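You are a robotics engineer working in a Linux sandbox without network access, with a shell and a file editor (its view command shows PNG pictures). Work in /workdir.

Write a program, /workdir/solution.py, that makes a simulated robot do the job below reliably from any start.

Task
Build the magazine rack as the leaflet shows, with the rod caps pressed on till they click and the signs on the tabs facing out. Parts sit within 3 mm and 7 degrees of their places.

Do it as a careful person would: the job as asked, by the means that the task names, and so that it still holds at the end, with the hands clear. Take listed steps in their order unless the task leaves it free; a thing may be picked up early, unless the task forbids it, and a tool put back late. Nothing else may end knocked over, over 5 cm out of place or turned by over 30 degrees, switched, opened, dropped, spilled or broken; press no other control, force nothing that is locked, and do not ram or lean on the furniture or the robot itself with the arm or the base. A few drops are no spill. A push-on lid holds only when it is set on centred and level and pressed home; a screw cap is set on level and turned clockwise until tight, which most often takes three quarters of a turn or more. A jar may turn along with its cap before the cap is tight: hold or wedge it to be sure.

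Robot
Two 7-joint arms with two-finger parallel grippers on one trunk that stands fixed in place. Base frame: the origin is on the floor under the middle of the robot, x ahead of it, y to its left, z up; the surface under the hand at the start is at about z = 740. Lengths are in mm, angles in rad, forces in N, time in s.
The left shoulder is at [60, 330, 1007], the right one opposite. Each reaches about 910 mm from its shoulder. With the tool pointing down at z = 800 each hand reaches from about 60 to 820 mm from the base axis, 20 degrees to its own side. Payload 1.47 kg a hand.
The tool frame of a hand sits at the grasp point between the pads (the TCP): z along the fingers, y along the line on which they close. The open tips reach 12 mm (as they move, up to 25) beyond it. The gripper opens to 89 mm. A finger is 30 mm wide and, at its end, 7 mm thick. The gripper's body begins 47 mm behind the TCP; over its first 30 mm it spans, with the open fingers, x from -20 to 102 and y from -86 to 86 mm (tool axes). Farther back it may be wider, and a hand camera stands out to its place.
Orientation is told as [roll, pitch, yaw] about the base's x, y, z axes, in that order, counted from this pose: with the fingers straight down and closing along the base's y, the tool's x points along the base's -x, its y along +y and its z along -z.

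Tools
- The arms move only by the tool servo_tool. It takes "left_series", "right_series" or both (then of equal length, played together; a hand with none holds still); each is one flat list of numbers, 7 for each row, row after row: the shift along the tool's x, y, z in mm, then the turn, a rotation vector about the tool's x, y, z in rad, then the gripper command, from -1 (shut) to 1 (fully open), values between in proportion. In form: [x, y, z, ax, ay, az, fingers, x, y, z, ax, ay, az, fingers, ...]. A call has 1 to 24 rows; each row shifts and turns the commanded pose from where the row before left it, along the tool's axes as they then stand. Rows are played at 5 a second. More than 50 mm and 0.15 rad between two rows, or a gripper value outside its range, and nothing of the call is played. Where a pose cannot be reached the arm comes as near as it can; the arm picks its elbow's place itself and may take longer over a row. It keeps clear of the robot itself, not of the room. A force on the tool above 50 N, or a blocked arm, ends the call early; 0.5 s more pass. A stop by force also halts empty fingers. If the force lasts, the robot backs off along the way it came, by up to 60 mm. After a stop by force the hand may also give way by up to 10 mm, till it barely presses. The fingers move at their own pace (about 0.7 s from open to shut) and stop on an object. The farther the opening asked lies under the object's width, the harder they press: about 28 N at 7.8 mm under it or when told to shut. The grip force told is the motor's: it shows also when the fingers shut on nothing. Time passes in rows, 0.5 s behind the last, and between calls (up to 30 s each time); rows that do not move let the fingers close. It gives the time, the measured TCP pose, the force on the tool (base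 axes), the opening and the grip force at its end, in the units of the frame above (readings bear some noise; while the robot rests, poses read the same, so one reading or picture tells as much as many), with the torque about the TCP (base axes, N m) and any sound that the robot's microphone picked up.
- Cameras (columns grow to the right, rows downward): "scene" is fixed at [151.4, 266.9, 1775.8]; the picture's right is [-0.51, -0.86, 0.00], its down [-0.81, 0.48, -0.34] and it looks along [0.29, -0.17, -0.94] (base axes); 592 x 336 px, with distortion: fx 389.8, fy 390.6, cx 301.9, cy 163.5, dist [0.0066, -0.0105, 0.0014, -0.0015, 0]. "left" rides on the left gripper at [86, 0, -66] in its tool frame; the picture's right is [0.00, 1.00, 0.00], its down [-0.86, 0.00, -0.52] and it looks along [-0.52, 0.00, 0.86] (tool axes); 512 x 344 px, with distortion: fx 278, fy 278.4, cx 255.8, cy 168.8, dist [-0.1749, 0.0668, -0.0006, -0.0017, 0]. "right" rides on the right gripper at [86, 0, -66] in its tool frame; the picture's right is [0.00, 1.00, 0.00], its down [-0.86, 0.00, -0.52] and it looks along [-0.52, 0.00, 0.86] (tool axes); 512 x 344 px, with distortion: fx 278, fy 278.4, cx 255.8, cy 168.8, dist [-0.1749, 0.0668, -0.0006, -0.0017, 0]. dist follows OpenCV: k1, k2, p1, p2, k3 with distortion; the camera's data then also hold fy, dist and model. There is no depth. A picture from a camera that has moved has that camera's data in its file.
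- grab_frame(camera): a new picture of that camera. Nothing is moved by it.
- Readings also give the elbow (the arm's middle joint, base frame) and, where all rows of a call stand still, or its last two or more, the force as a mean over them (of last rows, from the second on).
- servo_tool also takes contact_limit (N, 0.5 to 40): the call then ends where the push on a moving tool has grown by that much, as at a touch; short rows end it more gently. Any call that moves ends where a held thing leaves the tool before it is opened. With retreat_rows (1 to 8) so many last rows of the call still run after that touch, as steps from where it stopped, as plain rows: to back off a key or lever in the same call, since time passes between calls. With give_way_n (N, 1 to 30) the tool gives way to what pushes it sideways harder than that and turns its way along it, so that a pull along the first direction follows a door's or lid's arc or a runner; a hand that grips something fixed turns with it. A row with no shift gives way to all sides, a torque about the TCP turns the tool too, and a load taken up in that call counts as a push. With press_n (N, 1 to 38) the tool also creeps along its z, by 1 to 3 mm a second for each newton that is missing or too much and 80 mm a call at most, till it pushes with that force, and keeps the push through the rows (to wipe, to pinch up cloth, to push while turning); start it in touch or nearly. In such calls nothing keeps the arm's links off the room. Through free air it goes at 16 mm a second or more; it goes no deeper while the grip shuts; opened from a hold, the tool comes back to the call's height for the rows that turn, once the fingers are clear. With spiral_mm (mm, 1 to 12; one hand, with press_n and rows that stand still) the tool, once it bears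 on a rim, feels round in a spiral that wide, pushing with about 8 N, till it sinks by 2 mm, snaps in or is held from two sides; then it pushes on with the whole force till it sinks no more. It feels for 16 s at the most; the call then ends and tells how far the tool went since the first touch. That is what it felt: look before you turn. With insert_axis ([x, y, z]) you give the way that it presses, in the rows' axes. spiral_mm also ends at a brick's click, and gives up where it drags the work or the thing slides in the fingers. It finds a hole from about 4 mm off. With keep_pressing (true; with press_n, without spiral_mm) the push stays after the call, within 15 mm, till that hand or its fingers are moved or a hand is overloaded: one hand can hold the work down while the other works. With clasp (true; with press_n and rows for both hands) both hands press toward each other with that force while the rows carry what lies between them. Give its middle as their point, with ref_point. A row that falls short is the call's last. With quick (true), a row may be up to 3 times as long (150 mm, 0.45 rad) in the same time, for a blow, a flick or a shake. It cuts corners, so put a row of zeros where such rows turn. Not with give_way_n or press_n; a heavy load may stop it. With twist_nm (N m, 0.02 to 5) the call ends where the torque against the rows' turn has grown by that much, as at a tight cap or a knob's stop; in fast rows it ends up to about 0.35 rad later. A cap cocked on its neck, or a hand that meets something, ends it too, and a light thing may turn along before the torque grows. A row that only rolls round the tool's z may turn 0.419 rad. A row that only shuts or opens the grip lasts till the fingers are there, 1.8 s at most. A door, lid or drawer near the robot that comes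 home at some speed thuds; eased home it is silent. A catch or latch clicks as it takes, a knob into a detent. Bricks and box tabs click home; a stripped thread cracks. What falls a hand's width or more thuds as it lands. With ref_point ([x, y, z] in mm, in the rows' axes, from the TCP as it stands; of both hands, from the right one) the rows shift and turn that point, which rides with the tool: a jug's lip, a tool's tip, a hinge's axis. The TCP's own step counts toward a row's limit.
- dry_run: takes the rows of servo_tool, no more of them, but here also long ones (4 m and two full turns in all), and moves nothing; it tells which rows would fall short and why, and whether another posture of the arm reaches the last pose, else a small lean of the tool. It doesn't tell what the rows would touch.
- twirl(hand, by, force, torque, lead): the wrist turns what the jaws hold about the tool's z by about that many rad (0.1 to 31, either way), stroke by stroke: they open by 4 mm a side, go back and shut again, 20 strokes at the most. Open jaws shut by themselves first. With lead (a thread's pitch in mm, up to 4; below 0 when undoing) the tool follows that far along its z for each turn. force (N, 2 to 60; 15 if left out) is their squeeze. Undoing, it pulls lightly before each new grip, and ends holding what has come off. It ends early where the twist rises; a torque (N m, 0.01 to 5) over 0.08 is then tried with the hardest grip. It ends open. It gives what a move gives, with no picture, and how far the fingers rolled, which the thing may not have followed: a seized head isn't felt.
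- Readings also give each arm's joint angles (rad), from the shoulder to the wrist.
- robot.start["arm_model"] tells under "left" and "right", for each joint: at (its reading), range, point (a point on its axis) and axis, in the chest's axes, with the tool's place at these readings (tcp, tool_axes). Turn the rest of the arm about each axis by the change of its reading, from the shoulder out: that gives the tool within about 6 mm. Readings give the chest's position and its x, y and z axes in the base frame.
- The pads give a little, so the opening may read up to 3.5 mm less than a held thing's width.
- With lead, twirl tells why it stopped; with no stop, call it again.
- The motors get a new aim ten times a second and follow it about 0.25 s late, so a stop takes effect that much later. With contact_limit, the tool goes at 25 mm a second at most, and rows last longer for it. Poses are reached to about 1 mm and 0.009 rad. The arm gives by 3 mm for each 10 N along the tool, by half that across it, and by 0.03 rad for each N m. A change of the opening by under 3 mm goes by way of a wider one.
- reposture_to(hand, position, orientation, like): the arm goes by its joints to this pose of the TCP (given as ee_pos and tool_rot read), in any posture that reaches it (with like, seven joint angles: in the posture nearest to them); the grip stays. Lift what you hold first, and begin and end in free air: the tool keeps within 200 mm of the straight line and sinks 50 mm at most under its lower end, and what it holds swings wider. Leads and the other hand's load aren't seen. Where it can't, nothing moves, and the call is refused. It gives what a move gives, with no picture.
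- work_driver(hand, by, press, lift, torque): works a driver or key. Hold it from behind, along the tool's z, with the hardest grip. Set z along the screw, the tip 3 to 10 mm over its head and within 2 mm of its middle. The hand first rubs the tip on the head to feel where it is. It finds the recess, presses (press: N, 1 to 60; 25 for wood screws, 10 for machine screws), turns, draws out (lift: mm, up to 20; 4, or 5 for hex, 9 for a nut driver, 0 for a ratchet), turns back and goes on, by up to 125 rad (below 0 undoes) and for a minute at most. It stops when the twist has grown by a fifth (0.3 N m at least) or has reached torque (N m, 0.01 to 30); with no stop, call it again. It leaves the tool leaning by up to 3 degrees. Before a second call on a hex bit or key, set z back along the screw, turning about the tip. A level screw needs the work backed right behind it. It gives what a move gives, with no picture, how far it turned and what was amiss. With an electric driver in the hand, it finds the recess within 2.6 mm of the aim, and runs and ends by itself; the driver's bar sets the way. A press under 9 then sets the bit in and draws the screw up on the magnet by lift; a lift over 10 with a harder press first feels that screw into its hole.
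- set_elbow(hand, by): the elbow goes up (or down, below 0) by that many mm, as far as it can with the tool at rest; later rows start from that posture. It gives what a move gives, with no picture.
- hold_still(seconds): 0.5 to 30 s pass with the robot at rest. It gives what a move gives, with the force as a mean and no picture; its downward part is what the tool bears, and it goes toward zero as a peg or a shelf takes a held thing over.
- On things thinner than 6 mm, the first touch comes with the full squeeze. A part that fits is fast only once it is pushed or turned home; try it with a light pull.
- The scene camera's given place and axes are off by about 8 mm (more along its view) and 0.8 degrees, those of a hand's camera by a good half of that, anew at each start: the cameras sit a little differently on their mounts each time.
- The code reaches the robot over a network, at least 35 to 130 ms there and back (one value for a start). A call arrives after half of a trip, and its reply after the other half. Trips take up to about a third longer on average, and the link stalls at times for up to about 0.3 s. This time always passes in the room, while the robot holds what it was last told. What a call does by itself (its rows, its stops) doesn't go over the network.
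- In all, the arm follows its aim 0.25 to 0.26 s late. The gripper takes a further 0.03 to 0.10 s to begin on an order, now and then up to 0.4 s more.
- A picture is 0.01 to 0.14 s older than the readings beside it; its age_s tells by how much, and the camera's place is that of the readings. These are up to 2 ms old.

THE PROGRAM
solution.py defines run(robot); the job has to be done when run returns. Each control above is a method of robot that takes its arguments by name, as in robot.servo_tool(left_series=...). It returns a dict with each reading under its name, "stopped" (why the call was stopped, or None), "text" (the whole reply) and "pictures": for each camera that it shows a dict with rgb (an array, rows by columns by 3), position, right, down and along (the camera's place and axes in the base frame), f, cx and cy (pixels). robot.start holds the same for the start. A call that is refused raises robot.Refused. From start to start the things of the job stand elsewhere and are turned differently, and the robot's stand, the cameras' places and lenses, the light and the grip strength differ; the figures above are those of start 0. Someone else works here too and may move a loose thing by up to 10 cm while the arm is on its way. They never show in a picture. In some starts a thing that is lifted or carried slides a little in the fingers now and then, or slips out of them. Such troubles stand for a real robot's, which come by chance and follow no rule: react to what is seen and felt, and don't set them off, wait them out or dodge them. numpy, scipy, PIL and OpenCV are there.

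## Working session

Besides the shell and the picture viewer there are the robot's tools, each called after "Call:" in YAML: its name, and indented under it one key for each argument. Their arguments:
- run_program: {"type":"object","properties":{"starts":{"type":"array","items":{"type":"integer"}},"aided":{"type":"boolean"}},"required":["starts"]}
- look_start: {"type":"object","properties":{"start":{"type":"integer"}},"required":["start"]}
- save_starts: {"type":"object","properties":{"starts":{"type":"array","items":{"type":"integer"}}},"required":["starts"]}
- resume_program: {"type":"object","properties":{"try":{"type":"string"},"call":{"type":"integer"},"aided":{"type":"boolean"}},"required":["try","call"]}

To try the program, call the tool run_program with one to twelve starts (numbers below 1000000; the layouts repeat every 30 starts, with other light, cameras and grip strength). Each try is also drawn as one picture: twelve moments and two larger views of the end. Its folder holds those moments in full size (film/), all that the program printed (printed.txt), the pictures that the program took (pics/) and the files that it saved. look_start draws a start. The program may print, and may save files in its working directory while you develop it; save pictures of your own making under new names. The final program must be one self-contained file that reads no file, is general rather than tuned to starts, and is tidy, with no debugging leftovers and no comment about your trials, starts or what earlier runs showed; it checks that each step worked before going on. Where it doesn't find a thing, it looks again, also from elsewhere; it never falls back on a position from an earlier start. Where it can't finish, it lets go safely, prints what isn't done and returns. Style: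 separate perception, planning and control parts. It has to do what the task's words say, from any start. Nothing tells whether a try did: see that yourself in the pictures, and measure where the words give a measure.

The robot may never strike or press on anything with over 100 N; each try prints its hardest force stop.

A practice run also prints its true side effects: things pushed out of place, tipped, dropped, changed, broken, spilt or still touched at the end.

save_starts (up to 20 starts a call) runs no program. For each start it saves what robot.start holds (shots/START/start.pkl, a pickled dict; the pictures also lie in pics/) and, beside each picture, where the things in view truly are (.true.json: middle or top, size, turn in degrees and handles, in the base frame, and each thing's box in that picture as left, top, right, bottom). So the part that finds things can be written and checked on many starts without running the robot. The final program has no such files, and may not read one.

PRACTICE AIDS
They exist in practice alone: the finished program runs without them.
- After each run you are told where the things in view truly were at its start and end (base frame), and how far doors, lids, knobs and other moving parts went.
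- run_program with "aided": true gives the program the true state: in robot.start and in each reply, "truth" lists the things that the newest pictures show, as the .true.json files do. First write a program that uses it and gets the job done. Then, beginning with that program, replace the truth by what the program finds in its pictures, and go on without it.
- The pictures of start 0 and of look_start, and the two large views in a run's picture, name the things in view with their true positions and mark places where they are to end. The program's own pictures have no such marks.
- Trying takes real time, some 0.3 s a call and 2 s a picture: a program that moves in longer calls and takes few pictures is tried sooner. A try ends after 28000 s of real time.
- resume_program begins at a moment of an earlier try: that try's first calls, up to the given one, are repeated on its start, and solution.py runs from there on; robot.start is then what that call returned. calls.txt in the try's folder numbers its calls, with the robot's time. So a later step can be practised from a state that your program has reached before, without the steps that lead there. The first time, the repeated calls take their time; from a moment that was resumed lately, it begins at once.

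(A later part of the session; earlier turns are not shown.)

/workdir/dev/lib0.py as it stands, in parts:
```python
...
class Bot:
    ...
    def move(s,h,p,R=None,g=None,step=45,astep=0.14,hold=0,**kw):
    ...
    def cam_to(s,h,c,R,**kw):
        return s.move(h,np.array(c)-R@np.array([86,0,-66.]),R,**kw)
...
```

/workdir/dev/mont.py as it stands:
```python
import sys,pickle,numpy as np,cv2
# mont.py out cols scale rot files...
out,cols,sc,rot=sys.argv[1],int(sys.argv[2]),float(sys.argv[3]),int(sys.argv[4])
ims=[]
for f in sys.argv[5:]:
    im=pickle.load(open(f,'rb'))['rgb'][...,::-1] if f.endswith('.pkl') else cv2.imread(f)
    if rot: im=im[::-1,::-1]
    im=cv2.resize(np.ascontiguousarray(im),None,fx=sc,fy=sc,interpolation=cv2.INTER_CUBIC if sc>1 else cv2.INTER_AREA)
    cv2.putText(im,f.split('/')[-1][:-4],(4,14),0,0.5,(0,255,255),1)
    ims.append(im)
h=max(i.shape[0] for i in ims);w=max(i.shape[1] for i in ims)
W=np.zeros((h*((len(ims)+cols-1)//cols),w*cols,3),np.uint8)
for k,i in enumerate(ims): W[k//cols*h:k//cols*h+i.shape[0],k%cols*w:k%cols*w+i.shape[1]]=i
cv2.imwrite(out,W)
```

```bash
cd /workdir; D=runs/005_start3; head -17 $D/printed.txt | cut -c1-260; python3 dev/mont.py /tmp/a.png 2 1.9 1 $D/{tabs_front,tabs_top,caps_top,rods_top}.pkl;  python3 dev/mont.py /tmp/b.png 2 1.9 1 $D/{caps_fromright,rods_fromright,caps_fromleft,boards_fromright}.pkl; python3 dev/mont.py /tmp/c.png 2 1.9 1 $D/{boards_front,boards_top,base_top,leaf}.pkl
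```

```text
{'name': 'end board', 'centre': [465.0, 367.0, 829.0], 'size': [6.0, 250.0, 160.0], 'yaw': -90.0, 'tilt': 0, 'foot_top_z': [749.0, 909.0]}
{'name': 'divider', 'centre': [465.0, 415.0, 811.0], 'size': [6.0, 250.0, 125.0], 'yaw': -90.0, 'tilt': 0, 'foot_top_z': [749.0, 874.0]}
{'name': 'divider', 'centre': [465.0, 319.0, 811.0], 'size': [6.0, 250.0, 125.0], 'yaw': -90.0, 'tilt': 0, 'foot_top_z': [749.0, 874.0]}
{'name': 'divider', 'centre': [465.0, 223.0, 811.0], 'size': [6.0, 250.0, 125.0], 'yaw': -90.0, 'tilt': 0, 'foot_top_z': [749.0, 874.0]}
{'name': 'end board', 'centre': [465.0, 271.0, 829.0], 'size': [6.0, 250.0, 160.0], 'yaw': -90.0, 'tilt': 0, 'foot_top_z': [749.0, 909.0]}
{'name': 'tie rod', 'centre': [516.0, -205.0, 767.0], 'size': [22.0, 22.0, 210.0], 'yaw': 0.0, 'tilt': 90, 'foot_top_z': [754.0, 780.0]}
{'name': 'tie rod', 'centre': [586.0, -205.0, 767.0], 'size': [22.0, 22.0, 210.0], 'yaw': 0.0, 'tilt': 90, 'foot_top_z': [754.0, 780.0]}
{'name': 'season tab', 'centre': [355.0, -231.0, 769.0], 'size': [32.0, 4.0, 40.0], 'yaw': -90.0, 'tilt': 0, 'foot_top_z': [749.0, 789.0]}
{'name': 'season tab', 'centre': [355.0, -105.0, 769.0], 'size': [32.0, 4.0, 40.0], 'yaw': -90.0, 'tilt': 0, 'foot_top_z': [749.0, 789.0]}
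{'name': 'season tab', 'centre': [355.0, -294.0, 769.0], 'size': [32.0, 4.0, 40.0], 'yaw': -90.0, 'tilt': 0, 'foot_top_z': [749.0, 789.0]}
{'name': 'season tab', 'centre': [355.0, -168.0, 769.0], 'size': [32.0, 4.0, 40.0], 'yaw': -90.0, 'tilt': 0, 'foot_top_z': [749.0, 789.0]}
{'name': 'rod cap', 'centre': [440.0, -159.0, 760.0], 'size': [22.0, 22.0, 22.0], 'yaw': -90.0, 'tilt': 90, 'foot_top_z': [749.0, 771.0]}
{'name': 'rod cap', 'centre': [440.0, -239.0, 760.0], 'size': [22.0, 22.0, 22.0], 'yaw': -90.0, 'tilt': 90, 'foot_top_z': [749.0, 771.0]}
{'name': 'rack base', 'centre': [465.0, 60.0, 759.0], 'size': [210.0, 300.0, 20.0], 'yaw': -90.0, 'tilt': 0, 'foot_top_z': [749.0, 769.0]}
{'name': 'rack project board', 'centre': [465.0, 60.0, 754.0], 'size': [780.0, 340.0, 28.0], 'yaw': -90.0, 'tilt': 0, 'foot_top_z': [740.0, 768.0]}
{'name': 'rack leaflet', 'centre': [784.0, 187.0, 873.0], 'size': [420.0, 193.0, 265.0], 'yaw': -93.0, 'tilt': 0, 'foot_top_z': [740.0, 1005.0]}
left t 1.6 to [ 465.  360. 1080.] err [-0.2  0.4  0.1] [-0.002  0.    -0.002] F [0.1, 0.2, -0.6] T [0.04, -0.05, -0.03] gap 88.7 None
```

View /tmp/a.png

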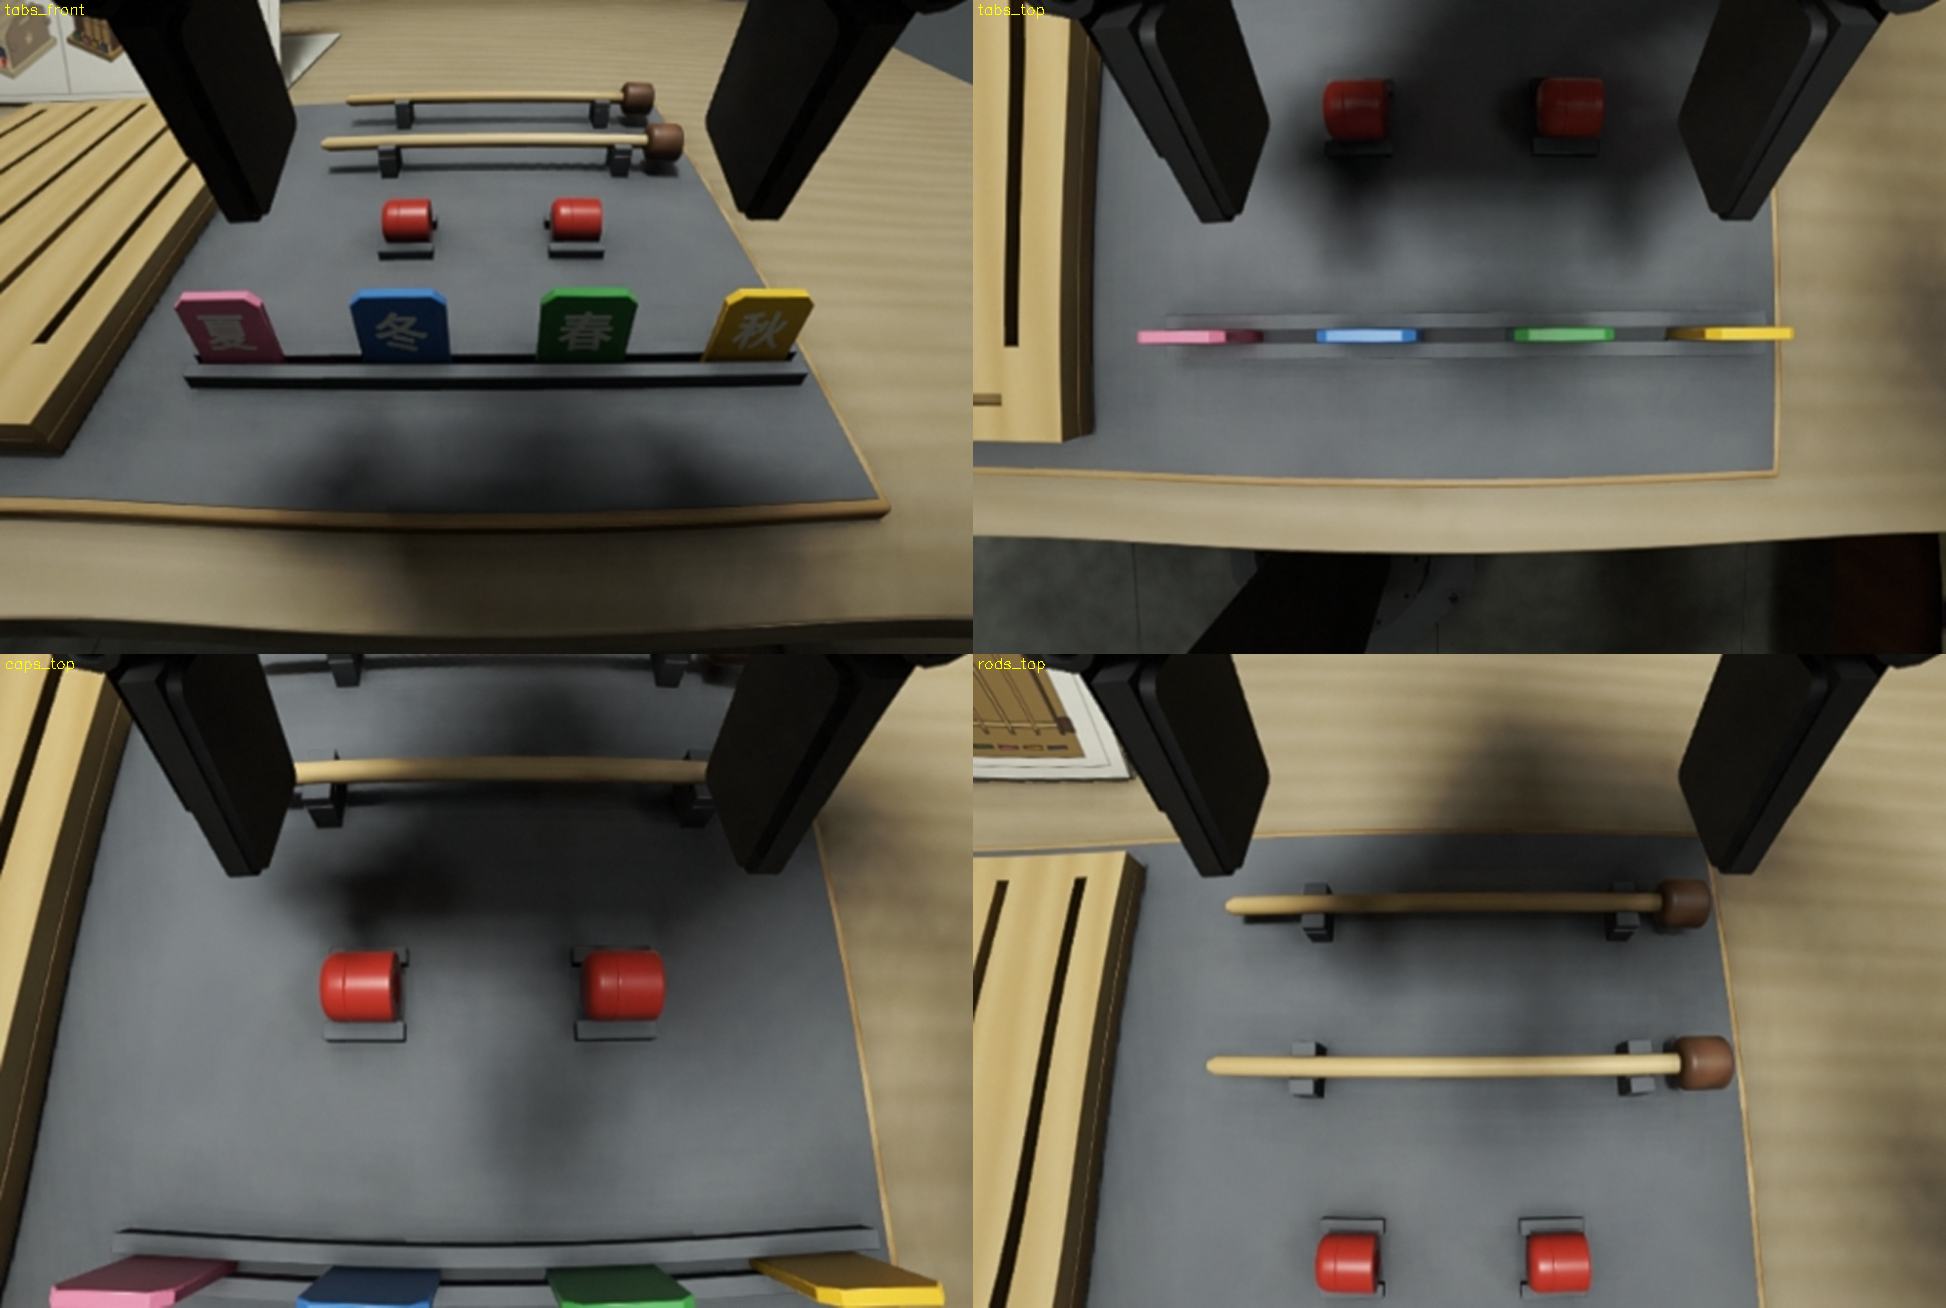

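View /tmp/b.png

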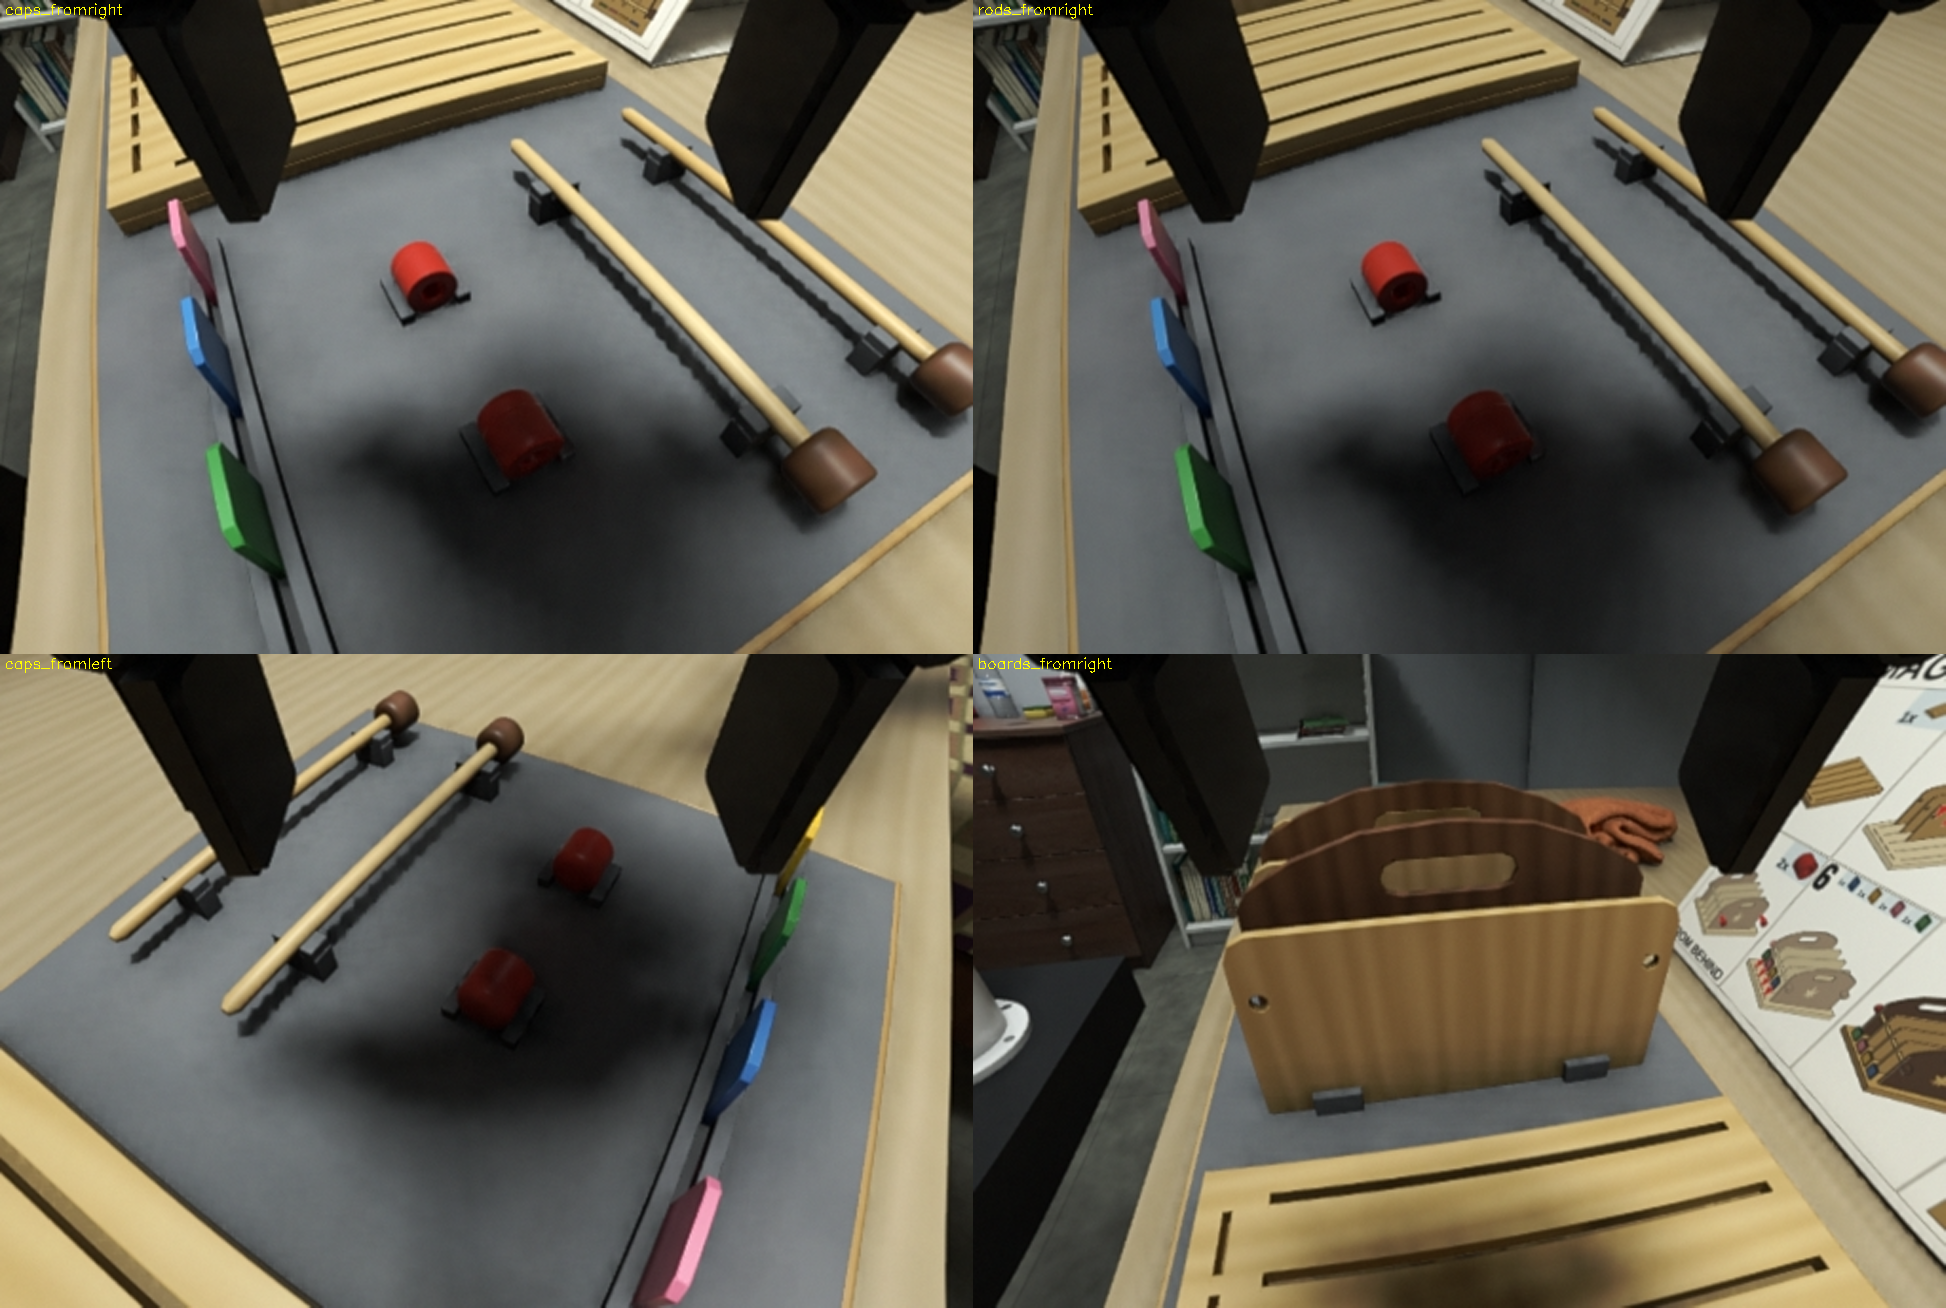

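View /tmp/c.png

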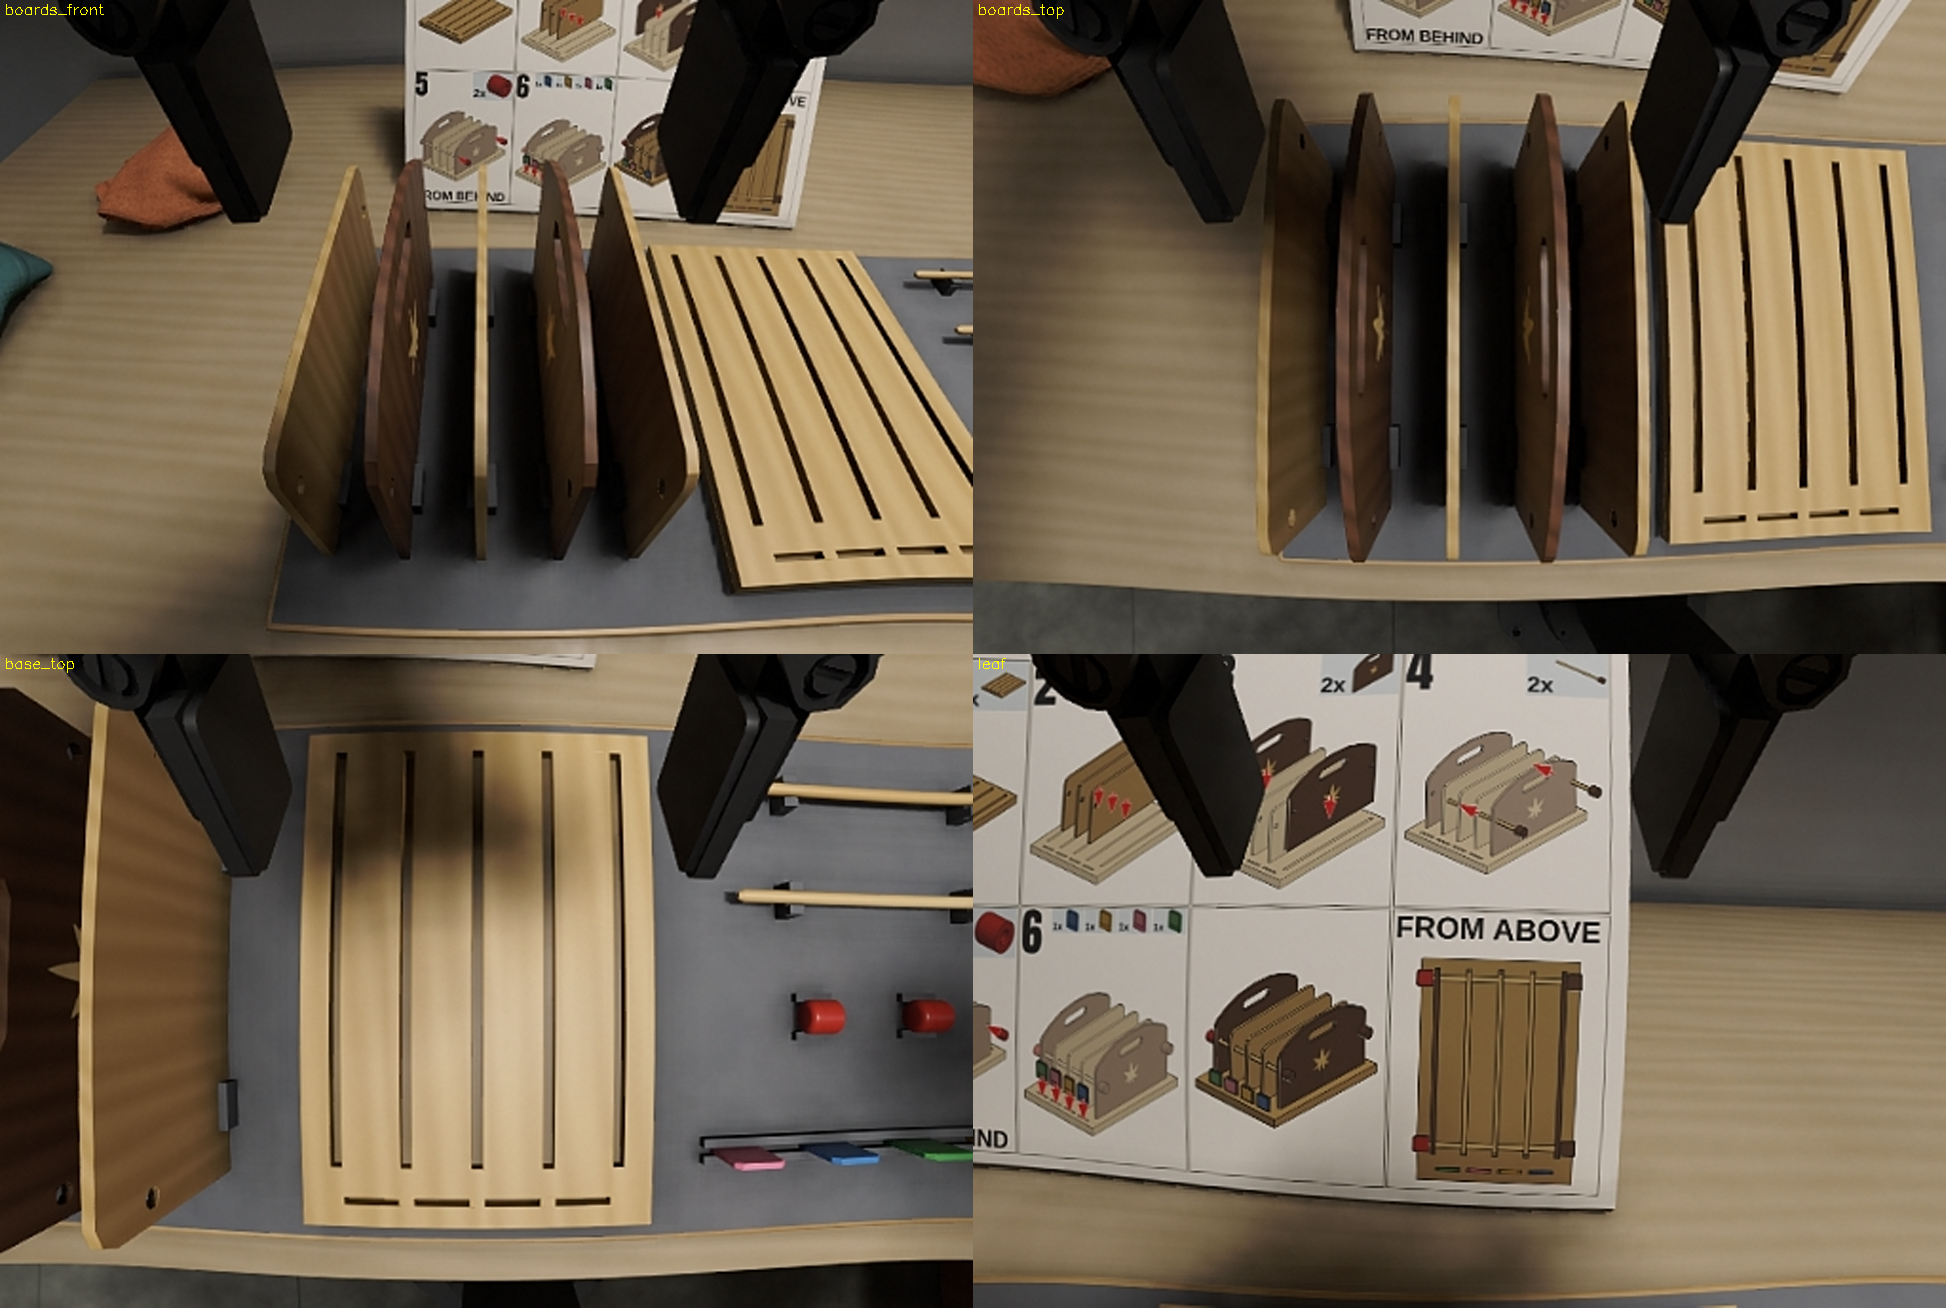

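```bash
cd /workdir; cat > dev/kin.py <<'E'
import numpy as np, pickle
from scipy.spatial.transform import Rotation as Rot
from scipy.optimize import least_squares
R0=np.diag([-1.,1.,-1.])
def rpy(r=0,p=0,y=0): return Rot.from_euler('xyz',[r,p,y]).as_matrix()@R0
def deg(r=0,p=0,y=0): return rpy(*np.radians([r,p,y]))
class Kin:
    def __init__(s,start,h):
        m=start['arm_model'][h]; c=np.array(start['chest position'])
        s.q0=np.array(m['at']); s.rng=np.array(m['range']); s.pt=np.array(m['point'])+c
        s.ax=np.array(m['axis']); s.ax/=np.linalg.norm(s.ax,axis=1)[:,None]
        s.tcp=np.array(m['tcp'])+c; s.R=Rot.from_matrix(np.array(m['tool_axes']).T).as_matrix()
    def fk(s,q):
        R=np.eye(3);t=np.zeros(3);P=[];A=[]
        for i in range(7):
            P.append(R@s.pt[i]+t);A.append(R@s.ax[i])
            Q=Rot.from_rotvec(s.ax[i]*(q[i]-s.q0[i])).as_matrix()
            t=t+R@(s.pt[i]-Q@s.pt[i]);R=R@Q
        return R@s.tcp+t,R@s.R,np.array(P),np.array(A)
    def ik(s,p,R,q,w=1.):
        def f(q):
            a,b,P,A=s.fk(q)
            return np.r_[a-p,300*Rot.from_matrix(b@R.T).as_rotvec(),w*0.01*(1400-P[3,2]),w*20*np.maximum(0,np.maximum(q-s.rng[:,1],s.rng[:,0]-q)+0.3)]
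        r=least_squares(f,np.clip(q,s.rng[:,0]+.01,s.rng[:,1]-.01),bounds=(s.rng[:,0],s.rng[:,1]))
        return r.x,np.linalg.norm(r.fun[:6]),s.fk(r.x)[2]
if __name__=='__main__':
    np.set_printoptions(precision=2,suppress=True,linewidth=200)
    st=pickle.load(open('shots/0/start.pkl','rb'))
    K={h:Kin(st,h) for h in ('left','right')}
    for s in range(1,30,3):
        d=pickle.load(open(f'shots/{s}/start.pkl','rb'))
        for h in K: print(s,h,K[h].fk(d[h+'_joint angles'])[0]-d[h+'_ee_pos'],d[h+'_joint angles'],d[h+'_elbow'])
    def best(h,p,R):
        o=[]
        for j7 in (-2.5,0,2.5):
          for j1 in (-.8,0,.8):
            q,e,P=K[h].ik(np.array(p,float),R,np.array([j1,-.2,0,1.5,0,1.4,j7]))
            o.append((round(e/3),-P[3,2],q,P))
        o.sort(key=lambda x:x[:2]); return f'err {o[0][0]*3} q {o[0][2]} elbow {o[0][3][3].round()} wrist {o[0][3][4].round()}'
    for B in ([415,210],[465,10],[515,160],[415,60]):
        x,y=B; print(B)
        for n,h,p,R in [('brd','left',[x,y+355,874],deg(0,0,180)),('brdup','left',[x,y+355,1080],deg(0,0,180)),('slot','left',[x,y-84,880],deg(0,0,180)),
            ('rod','right',[x+120,y-360,780],deg(0,-15,90)),('rodin','right',[x+125,y-100,850],deg(0,-15,90)),('rodin','right',[x-100,y-100,850],deg(0,-15,90)),
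            ('cap','left',[x-25,y-299,775],deg(0,0,-90)),('capon','left',[x-100,y+100,850],deg(0,0,-90)),('capon','left',[x+125,y+100,850],deg(0,0,-90)),
            ('tabR','right',[x-110,y-354,790],deg(0,-20,0)),('tabR','right',[x-135,y+63,800],deg(0,-20,0)),('tabL','left',[x-110,y-354,790],deg(0,-20,0)),('tabL','left',[x-135,y+63,800],deg(0,-20,0))]:
            print('  ',n,h,p,best(h,p,R))
E
python3 dev/kin.py; cat runs/005_start3/calls.txt | head -12 | cut -c1-200
```

```text
1 left [-0.27 -0.91 -0.2 ] [-1.442, -0.367, 1.016, 2.0, 0.318, 1.353, 2.615] [92.2, 246.4, 1288.2]
1 right [-0.13 -0.82 -0.57] [0.143, 0.122, 0.391, 1.676, -0.047, 1.354, -2.599] [139.1, -296.7, 1289.0]
4 left [-0.37 -0.25 -0.46] [0.876, -0.281, -0.206, 2.037, -0.058, 1.381, -2.452] [49.2, 359.7, 1302.5]
4 right [ 0.1  -0.62  0.57] [1.267, -0.799, -0.712, 2.211, -0.489, 1.588, -2.426] [37.7, -512.3, 1240.7]
7 left [-0.3  -0.23 -0.02] [0.698, -0.199, -0.229, 2.1, -0.047, 1.236, -2.653] [59.1, 345.2, 1304.8]
7 right [-0.23 -0.56  0.01] [1.051, -0.531, -0.396, 2.105, -0.197, 1.534, -2.429] [24.1, -429.6, 1283.9]
10 left [-0.51 -0.78 -0.29] [0.7, -0.223, -0.232, 1.986, -0.052, 1.374, -2.658] [55.7, 347.9, 1299.9]
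10 right [-0.44 -0.21 -0.2 ] [1.435, -0.445, -0.888, 2.182, -0.358, 1.271, -2.436] [88.5, -430.6, 1287.3]
13 left [-0.19 -0.03 -0.66] [1.162, -0.663, -0.681, 2.234, -0.4, 1.464, -2.501] [31.1, 479.2, 1262.9]
13 right [ 0.06 -0.62  0.3 ] [0.935, -0.304, -0.264, 2.049, -0.079, 1.386, -2.443] [45.6, -369.0, 1302.9]
16 left [-0.04 -0.39 -0.23] [0.642, -0.442, -0.297, 2.26, -0.129, 1.309, -2.735] [8.2, 387.8, 1294.5]
16 right [-0.66  0.05 -0.14] [1.072, -0.405, -0.396, 2.096, -0.154, 1.424, -2.416] [45.4, -403.5, 1293.8]
19 left [-0.28 -0.1  -0.4 ] [0.785, -0.545, -0.407, 2.112, -0.206, 1.539, -2.702] [-3.0, 423.5, 1282.1]
19 right [-0.54  0.05 -0.02] [0.452, -0.044, 0.098, 1.988, 0.005, 1.197, -2.595] [92.8, -308.1, 1303.1]
22 left [ 0.08  0.01 -0.3 ] [0.651, -0.377, -0.264, 2.087, -0.098, 1.421, -2.721] [19.8, 380.4, 1298.2]
22 right [-0.2   0.07  0.6 ] [1.492, -0.398, -0.88, 1.993, -0.307, 1.415, -2.44] [94.4, -417.0, 1292.3]
25 left [-0.08  0.07 -0.49] [1.342, -0.414, -0.946, 2.128, -0.347, 1.283, -2.599] [80.7, 427.3, 1287.8]
25 right [-0.18 -0.72 -0.25] [1.429, -0.464, -0.866, 2.14, -0.36, 1.332, -2.435] [85.8, -435.8, 1282.8]
28 left [-0.48 -0.89 -0.51] [0.695, -0.209, -0.232, 2.121, -0.051, 1.225, -2.658] [55.0, 348.6, 1304.9]
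28 right [-0.26 -0.48 -0.1 ] [1.267, -0.286, -1.042, 2.032, -0.258, 1.267, -2.82] [87.6, -395.7, 1297.8]
[415, 210]
   brd left [415, 565, 874] err 0 q [-0.5  -0.01 -0.09  2.35 -0.    0.81 -0.58] elbow [ 100.  357. 1301.] wrist [ 352.  523. 1121.]
   brdup left [415, 565, 1080] err 0 q [-0.58 -0.18 -0.    1.91 -0.    1.41 -0.58] elbow [  59.  329. 1305.] wrist [ 352.  523. 1327.]
   slot left [415, 126, 880] err 0 q [ 0.53 -0.08 -0.    2.4  -0.    0.82  0.52] elbow [  86.  315. 1303.] wrist [ 349.  164. 1127.]
   rod right [535, -150, 780] err 0 q [0.26 0.39 0.04 2.15 0.44 0.57 1.5 ] elbow [ 214. -287. 1258.] wrist [ 459. -208. 1020.]
   rodin right [540, 110, 850] err 0 q [0.67 0.62 0.02 1.58 0.26 0.8  2.09] elbow [ 226. -197. 1215.] wrist [ 474.   10. 1079.]
   rodin right [315, 110, 850] err 0 q [0.97 0.17 0.05 2.27 0.28 0.49 2.36] elbow [ 115. -245. 1287.] wrist [ 261.   -6. 1074.]
   cap left [390, -89, 775] err 0 q [ 0.9   0.49  0.    1.98 -0.    0.67  2.47] elbow [ 173.  186. 1241.] wrist [ 343.  -29. 1022.]
   capon left [315, 310, 850] err 0 q [-0.56 -0.73  0.72  2.9   0.58  0.93  1.21] elbow [ -63.  212. 1251.] wrist [ 244.  283. 1097.]
   capon left [540, 310, 850] err 0 q [ 0.04  0.19  0.    2.16 -0.    0.78  1.61] elbow [ 167.  325. 1284.] wrist [ 464.  313. 1097.]
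   tabR right [305, -144, 790] err 0 q [ 1.61 -0.4  -1.05  2.9  -1.37  0.53 -1.34] elbow [ 109. -417. 1287.] wrist [ 237. -218. 1028.]
   tabR right [280, 273, 800] err 0 q [ 1.34  0.72 -0.03  1.55 -0.43  0.83 -1.54] elbow [ 115. -104. 1193.] wrist [ 198.  197. 1033.]
   tabL left [305, -144, 790] err 0 q [ 1.22  0.41 -0.05  2.09 -0.58  0.57 -1.49] elbow [ 120.  175. 1254.] wrist [ 227.  -68. 1024.]
   tabL left [280, 273, 800] err 21 q [ 1.04 -1.17 -1.23  3.16 -1.56  1.04 -1.93] elbow [ -31.  582. 1137.] wrist [ 193.  335. 1026.]
[465, 10]
   brd left [465, 365, 874] err 0 q [-0.08 -0.07 -0.    2.41 -0.    0.8  -0.09] elbow [  90.  332. 1303.] wrist [ 389.  358. 1121.]
   brdup left [465, 365, 1080] err 0 q [-0.09 -0.24 -0.    1.97 -0.    1.41 -0.09] elbow [  40.  328. 1304.] wrist [ 389.  358. 1327.]
   slot left [465, -74, 880] err 0 q [ 0.78  0.42  0.    1.74 -0.    0.98  0.78] elbow [ 179.  211. 1253.] wrist [ 411.  -20. 1127.]
   rod right [585, -350, 780] err 0 q [-0.15  0.48  0.03  1.98  0.37  0.75  1.17] elbow [ 240. -355. 1243.] wrist [ 515. -385. 1026.]
   rodin right [590, -90, 850] err 0 q [0.33 0.44 0.03 1.83 0.33 0.8  1.7 ] elbow [ 223. -273. 1249.] wrist [ 515. -163. 1086.]
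   rodin right [365, -90, 850] err 0 q [ 0.6  -0.15 -0.01  2.63  0.41  0.56  1.83] elbow [  66. -326. 1304.] wrist [ 291. -172. 1083.]
   cap left [440, -289, 775] err 0 q [ 1.02  1.35  0.    0.44 -0.    1.35  2.59] elbow [ 216.   76. 1020.] wrist [ 399. -223. 1022.]
   capon left [365, 110, 850] err 0 q [ 0.63 -0.12 -0.    2.55 -0.    0.72  2.2 ] elbow [  73.  320. 1304.] wrist [ 303.  154. 1097.]
   capon left [590, 110, 850] err 0 q [ 0.39  0.47  0.    1.76 -0.    0.91  1.96] elbow [ 226.  261. 1245.] wrist [ 520.  139. 1097.]
   tabR right [355, -344, 790] err 0 q [-0.79 -0.42  1.12  2.98  1.52  0.26  2.01] elbow [  25. -227. 1284.] wrist [ 240. -275. 1011.]
   tabR right [330, 73, 800] err 0 q [ 1.12  0.26 -0.07  2.31 -0.64  0.49 -1.54] elbow [ 118. -219. 1277.] wrist [ 248.   -3. 1033.]
   tabL left [355, -344, 790] err 0 q [ 1.27  1.12 -0.06  0.87 -0.32  1.06 -1.74] elbow [ 146.   57. 1087.] wrist [ 258. -269. 1018.]
   tabL left [330, 73, 800] err 0 q [ 0.63 -0.06  0.15  2.73 -0.84  0.31 -1.58] elbow [  83.  303. 1303.] wrist [ 245.  149. 1032.]
[515, 160]
   brd left [515, 515, 874] err 0 q [-0.39  0.18  0.    2.1  -0.    0.86 -0.39] elbow [ 157.  369. 1285.] wrist [ 445.  486. 1121.]
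   brdup left [515, 515, 1080] err 0 q [-0.38  0.04 -0.01  1.67  0.    1.43 -0.39] elbow [ 120.  354. 1297.] wrist [ 445.  486. 1327.]
   slot left [515, 76, 880] err 0 q [ 0.51  0.26  0.    1.97 -0.    0.91  0.51] elbow [ 171.  268. 1276.] wrist [ 449.  113. 1127.]
   rod right [635, -200, 780] err 0 q [0.13 0.62 0.03 1.76 0.36 0.75 1.46] elbow [ 271. -302. 1215.] wrist [ 559. -256. 1021.]
   rodin right [640, 60, 850] err 0 q [0.51 0.82 0.03 1.22 0.25 0.98 1.97] elbow [ 277. -206. 1168.] wrist [ 570.  -33. 1081.]
   rodin right [415, 60, 850] err 0 q [0.75 0.24 0.04 2.16 0.32 0.58 2.1 ] elbow [ 147. -246. 1279.] wrist [ 349.  -41. 1078.]
   cap left [490, -139, 775] err 0 q [ 0.83  0.79  0.    1.46 -0.    0.89  2.4 ] elbow [ 225.  149. 1176.] wrist [ 439.  -83. 1022.]
   capon left [415, 260, 850] err 0 q [ 0.2  -0.17 -0.    2.59 -0.    0.72  1.77] elbow [  63.  329. 1305.] wrist [ 341.  275. 1097.]
   capon left [640, 260, 850] err 0 q [ 0.12  0.5   0.    1.71 -0.    0.93  1.69] elbow [ 246.  307. 1239.] wrist [ 565.  269. 1097.]
   tabR right [405, -194, 790] err 0 q [-0.41 -0.04  0.68  2.78 -0.96  0.08 -1.92] elbow [ 101. -312. 1301.] wrist [ 296. -265. 1013.]
   tabR right [380, 223, 800] err 0 q [ 1.15  0.67 -0.04  1.64 -0.45  0.73 -1.69] elbow [ 152. -126. 1203.] wrist [ 287.  148. 1029.]
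   tabL left [405, -194, 790] err 0 q [ 1.09  0.65 -0.04  1.72 -0.47  0.65 -1.72] elbow [ 163.  137. 1209.] wrist [ 310. -119. 1018.]
   tabL left [380, 223, 800] err 0 q [-0.26 -0.24  0.71  2.98  0.07  0.03 -2.76] elbow [  40.  289. 1301.] wrist [ 230.  251. 1008.]
[415, 60]
   brd left [415, 415, 874] err 0 q [-0.23 -0.21 -0.    2.56 -0.    0.8  -0.24] elbow [  50.  327. 1304.] wrist [ 341.  397. 1121.]
   brdup left [415, 415, 1080] err 0 q [-0.23 -0.38 -0.    2.1  -0.    1.43 -0.24] elbow [   1.  316. 1298.] wrist [ 341.  397. 1327.]
   slot left [415, -24, 880] err 0 q [ 0.78  0.2   0.    2.05 -0.    0.89  0.78] elbow [ 138.  252. 1283.] wrist [ 361.   30. 1127.]
   rod right [535, -300, 780] err 0 q [-0.06  0.34  0.04  2.2   0.42  0.64  1.21] elbow [ 208. -336. 1265.] wrist [ 464. -338. 1025.]
   rodin right [540, -40, 850] err 0 q [0.45 0.37 0.03 1.96 0.34 0.72 1.8 ] elbow [ 198. -262. 1262.] wrist [ 466. -121. 1084.]
   rodin right [315, -40, 850] err 0 q [ 0.8  -0.18 -0.    2.67  0.39  0.49  2.04] elbow [  59. -331. 1305.] wrist [ 247. -137. 1079.]
   cap left [390, -239, 775] err 0 q [ 1.04  0.87  0.    1.32 -0.    0.95  2.62] elbow [ 189.  107. 1157.] wrist [ 352. -173. 1022.]
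   capon left [315, 160, 850] err 0 q [ 0.59 -0.37 -0.    2.78 -0.    0.73  2.16] elbow [  13.  361. 1299.] wrist [ 252.  202. 1097.]
   capon left [540, 160, 850] err 0 q [ 0.34  0.28  0.    2.05 -0.    0.82  1.91] elbow [ 183.  286. 1275.] wrist [ 468.  185. 1097.]
   tabR right [305, -294, 790] err 0 q [ 0.67 -0.7  -1.02  3.16 -1.54  0.47 -2.03] elbow [ -44. -469. 1248.] wrist [ 190. -362. 1010.]
   tabR right [280, 123, 800] err 0 q [ 1.26  0.32 -0.05  2.2  -0.59  0.57 -1.44] elbow [ 107. -196. 1268.] wrist [ 205.   48. 1035.]
   tabL left [305, -294, 790] err 0 q [ 1.31  0.83 -0.03  1.4  -0.41  0.86 -1.59] elbow [ 126.   88. 1167.] wrist [ 219. -218. 1021.]
   tabL left [280, 123, 800] err 0 q [ 1.73 -0.5  -1.01  2.91 -1.31  0.67 -1.28] elbow [ 123.  436. 1278.] wrist [ 216.  196. 1039.]
1 1.6 s servo_tool
2 2.8 s servo_tool
3 4.7 s servo_tool
4 4.8 s grab_frame
5 7.1 s servo_tool
6 7.2 s grab_frame
7 8.7 s servo_tool
8 8.8 s grab_frame
9 10.5 s servo_tool
10 10.6 s grab_frame
11 13.5 s servo_tool
12 13.6 s grab_frame
```

```bash
cd /workdir; python3 - <<'E'
import pickle,numpy as np,sys
sys.path.insert(0,'dev')
from kin import *
np.set_printoptions(precision=4,suppress=True,linewidth=200)
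for s in range(0,30,2):
    d=pickle.load(open(f'shots/{s}/start.pkl','rb'));o=[]
    for h in ('left','right'):
        p=d['pictures'][h]; R=rpy(*d[h+'_tool_rot'])
        o+=[(R.T@(p['position']-d[h+'_ee_pos'])).round(1),R.T@p['along']]
    print(s,*o,d['pictures']['left']['cx'],d['pictures']['right']['dist'][0])
E
cat > dev/ex3.py <<'E'
def run(robot):
    b=Bot(robot)
    B=np.array([t for t in robot.start['truth'] if t['name']=='rack project board'][0]['centre'],float); B[2]=0
    def rep(h,p,R,like):
        e=Rot.from_matrix(R@R0).as_euler('xyz')
        b.last=robot.reposture_to(hand=h,position=[float(v) for v in p],orientation=[float(v) for v in e],like=like)
        b.cmd[h]=(np.array(p,float),R)
        print('rep',h,b.last['time_s'],b.last[h+'_ee_pos']-np.array(p),b.last[h+'_tool_rot'],b.last[h+'_joint angles'],b.last[h+'_elbow'],b.last['stopped'])
    def snap(h,name):
        r=robot.grab_frame(camera=h); p=dict(r['pictures'][h]); p['read']={k:v for k,v in r.items() if k!='pictures'}
        pickle.dump(p,open(name+'.pkl','wb')); print(name,r[h+'_joint angles'],r[h+'_elbow'])
    def look(h,target,dist,pitch,yaw,name):
        R=deg(0,0,yaw)@R0@deg(0,pitch-59,0)
        a=R@np.array([-0.5168,0,0.8561])
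        b.cam_to(h,B+target-a*dist,R,hold=3); snap(h,name)
    b.move('right',[400,-350,1050])
    rep('left',B+[0,0,1050],deg(0,0,180),[.5,0,0,2,0,1.2,.5])
    look('left',[0,0,769],330,85,180,'L0')
    look('left',[0,0,769],330,59,180,'L1')
    look('left',[60,0,769],250,75,180,'L2')
    look('left',[-80,0,769],250,75,180,'L3')
    look('left',[0,0,769],330,70,240,'L4')
    look('left',[0,0,769],330,85,270,'L5')
    look('left',[0,0,769],330,70,180,'L6')
    look('left',[0,0,769],330,80,100,'L7')
    look('left',[0,0,769],330,60,130,'L8')
    b.move('left',B+[0,0,1050],deg(0,0,180))
    look('left',[0,260,830],300,75,180,'Lb0')
    look('left',[0,260,830],300,50,130,'Lb1')
    b.move('left',B+[0,260,1000],deg(0,0,180),hold=1)
    for d in ([.3,0,0],[.3,0,0],[0,.3,0],[0,-.3,0],[-1,0,0],[0,0,-.5],[0,2,0],[0,0,0],[0,0,0]):
        b.move('left',b.cmd['left'][0]+d,hold=1)
    for g in (0,-.3,-.6,-.8,-1):
        b.move('left',b.cmd['left'][0],g=g,hold=2); snap('left',f'G{g}')
    b.move('left',[400,450,1100],g=1)
    rep('right',B+[0,-50,1050],deg(0,0,90),[.5,0,0,2,0,1.2,2])
    look('right',[0,0,769],330,85,90,'R0')
    look('right',[0,0,769],330,59,90,'R1')
    look('right',[0,0,769],330,70,140,'R2')
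    look('right',[0,0,769],330,85,180,'R3')
    look('right',[0,0,769],330,60,190,'R4')
    look('right',[0,0,769],280,80,240,'R5')
    look('right',[0,0,769],330,70,140,'R6')
    look('right',[0,160,830],270,35,90,'Rb0')
    look('right',[-100,160,840],200,35,90,'Rb1')
    look('right',[100,160,840],200,35,90,'Rb2')
    b.move('right',B+[0,-260,1000],deg(0,0,90))
    look('right',[60,-260,760],250,75,90,'Rp0')
    look('right',[-25,-260,760],180,70,90,'Rp1')
    look('right',[0,-260,760],280,75,180,'Rp2')
    look('right',[-25,-260,760],170,59,180,'Rp3')
E
cat dev/lib0.py dev/ex3.py > solution.py
```

```text
0 [ 87.5   0.3 -66.9] [-0.5161  0.0003  0.8565] [ 87.   -1.2 -65.2] [-0.5167 -0.0002  0.8562] 255.8 -0.1749
2 [ 86.4   0.7 -66.3] [-0.5173  0.0018  0.8558] [ 87.7   0.3 -65.4] [-0.5169  0.0016  0.856 ] 255.8 -0.1749
4 [ 85.8   0.5 -66.2] [-0.5163  0.0017  0.8564] [ 87.    1.2 -65.2] [-0.5166  0.0014  0.8562] 255.8 -0.1749
6 [ 87.2  -0.  -66.5] [-0.5178 -0.0007  0.8555] [ 86.1  -1.1 -65.4] [-0.5177  0.      0.8556] 255.8 -0.1749
8 [ 85.7   0.4 -66.3] [-0.5185 -0.0001  0.855 ] [ 87.2   1.  -65.2] [-0.5187 -0.0007  0.8549] 255.8 -0.1749
10 [ 87.3  -0.9 -66.4] [-0.5176  0.0007  0.8556] [ 85.3  -1.2 -65. ] [-0.518   0.001   0.8554] 255.8 -0.1749
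12 [ 86.    0.5 -66.3] [-0.5176  0.0011  0.8556] [ 87.    0.5 -65.4] [-0.5181  0.0002  0.8552] 255.8 -0.1749
14 [ 85.3  -0.4 -66.4] [-0.5166  0.0002  0.8562] [ 85.9   1.3 -64.9] [-0.5166 -0.0004  0.8561] 255.8 -0.1749
16 [ 85.7  -0.2 -66.3] [-0.5166 -0.0008  0.8563] [ 86.1   1.1 -65.3] [-0.5165 -0.0006  0.8563] 255.8 -0.1749
18 [ 85.8   0.4 -66.3] [-0.5165  0.0015  0.8564] [ 87.    1.2 -65. ] [-0.5171  0.0015  0.856 ] 255.8 -0.1749
20 [ 87.2   0.8 -66.1] [-0.5174 -0.001   0.8558] [ 87.3  -1.2 -65.1] [-0.5169 -0.0004  0.8561] 255.8 -0.1749
22 [ 87.2  -1.  -66.2] [-0.5178  0.0005  0.8555] [ 85.3  -0.4 -65.3] [-0.5173  0.0002  0.8558] 255.8 -0.1749
24 [ 86.6   1.  -66.4] [-0.5176 -0.0008  0.8556] [ 87.6  -0.5 -65. ] [-0.5172 -0.0005  0.8558] 255.8 -0.1749
26 [ 85.8  -1.  -66.5] [-0.5183  0.0007  0.8552] [ 85.7   1.2 -64.8] [-0.5184  0.0003  0.8552] 255.8 -0.1749
28 [ 86.5  -1.1 -66.3] [-0.5173  0.0004  0.8558] [ 85.2  -0.2 -65.3] [-0.5175  0.0003  0.8557] 255.8 -0.1749
```

Call:
run_program:
  starts: [3]
  aided: true

```text
start 3: the program crashed; ended at 8 s after 4 calls; force stops 0; side effects: none; picture: runs/006_start3/film.png
truly, at the start (base frame, mm): end board middle [465.0, 367.0, 829.0], turned -90.0 degrees; divider middle [465.0, 415.0, 811.0], turned -90.0 degrees; divider middle [465.0, 319.0, 811.0], turned -90.0 degrees; divider middle [465.0, 223.0, 811.0], turned -90.0 degrees; end board middle [465.0, 271.0, 829.0], turned -90.0 degrees; tie rod middle [516.0, -205.0, 767.0], turned 0.0 degrees; tie rod middle [586.0, -205.0, 767.0], turned 0.0 degrees; season tab middle [355.0, -231.0, 769.0], turned -90.0 degrees; season tab middle [355.0, -105.0, 769.0], turned -90.0 degrees; season tab middle [355.0, -294.0, 769.0], turned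 -90.0 degrees; season tab middle [355.0, -168.0, 769.0], turned -90.0 degrees; rod cap middle [440.0, -159.0, 760.0], turned -90.0 degrees; rod cap middle [440.0, -239.0, 760.0], turned -90.0 degrees; rack base middle [465.0, 60.0, 759.0], turned -90.0 degrees; rack project board middle [465.0, 60.0, 754.0], turned -90.0 degrees; rack leaflet middle [784.0, 187.0, 873.0], turned -93.0 degrees
truly, at the end (base frame, mm): end board middle [465.0, 367.0, 829.0], turned -90.0 degrees; divider middle [465.0, 415.0, 811.0], turned -90.0 degrees; divider middle [465.0, 319.0, 811.0], turned -90.0 degrees; divider middle [465.0, 223.0, 811.0], turned -90.0 degrees; end board middle [465.0, 271.0, 829.0], turned -90.0 degrees; tie rod middle [516.0, -205.0, 767.0], turned 0.0 degrees; tie rod middle [586.0, -205.0, 767.0], turned 0.0 degrees; season tab middle [355.0, -231.0, 769.0], turned -90.0 degrees; season tab middle [355.0, -105.0, 769.0], turned -90.0 degrees; season tab middle [355.0, -294.0, 769.0], turned -90.0 degrees; season tab middle [355.0, -168.0, 769.0], turned -90.0 degrees; rod cap middle [440.0, -159.0, 760.0], turned -90.0 degrees; rod cap middle [440.0, -239.0, 760.0], turned -90.0 degrees; rack base middle [465.0, 60.0, 759.0], turned -90.0 degrees; rack project board middle [465.0, 60.0, 754.0], turned -90.0 degrees; rack leaflet middle [784.0, 187.0, 873.0], turned -93.0 degrees
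right t 1.2 to [ 400. -350. 1050.] err [ 0.7 -0.9 -0.4] [0.002 0.    0.   ] F [-0.2, 0.2, 0.6] T [0.0, -0.02, 0.0] gap 88.9 None
rep left 5.7 [-0.4  0.1  0.2] [-0.002, 0.002, 3.138] [0.583, 0.023, 0.007, 1.775, -0.003, 1.344, 0.588] [111.8, 296.3, 1299.3] None
left t 7.7 to [ 446.1   60.  1000.7] err [-0.1  0.   0.2] [-0.005  0.002  0.003] F [0.5, -1.0, 0.4] T [0.03, -0.02, 0.0] gap 88.7 None
Traceback (most recent call last):
  File "solution.py", line 55, in run
    look('left',[0,0,769],330,85,180,'L0')
    ~~~~^^^^^^^^^^^^^^^^^^^^^^^^^^^^^^^^^^
  File "solution.py", line 52, in look
    b.cam_to(h,B+target-a*dist,R,hold=3); snap(h,name)
                                          ~~~~^^^^^^^^
  File "solution.py", line 48, in snap
    pickle.dump(p,open(name+'.pkl','wb')); print(name,r[h+'_joint angles'],r[h+'_elbow'])
                                                      ~^^^^^^^^^^^^^^^^^^^
KeyError: 'left_joint angles'
```

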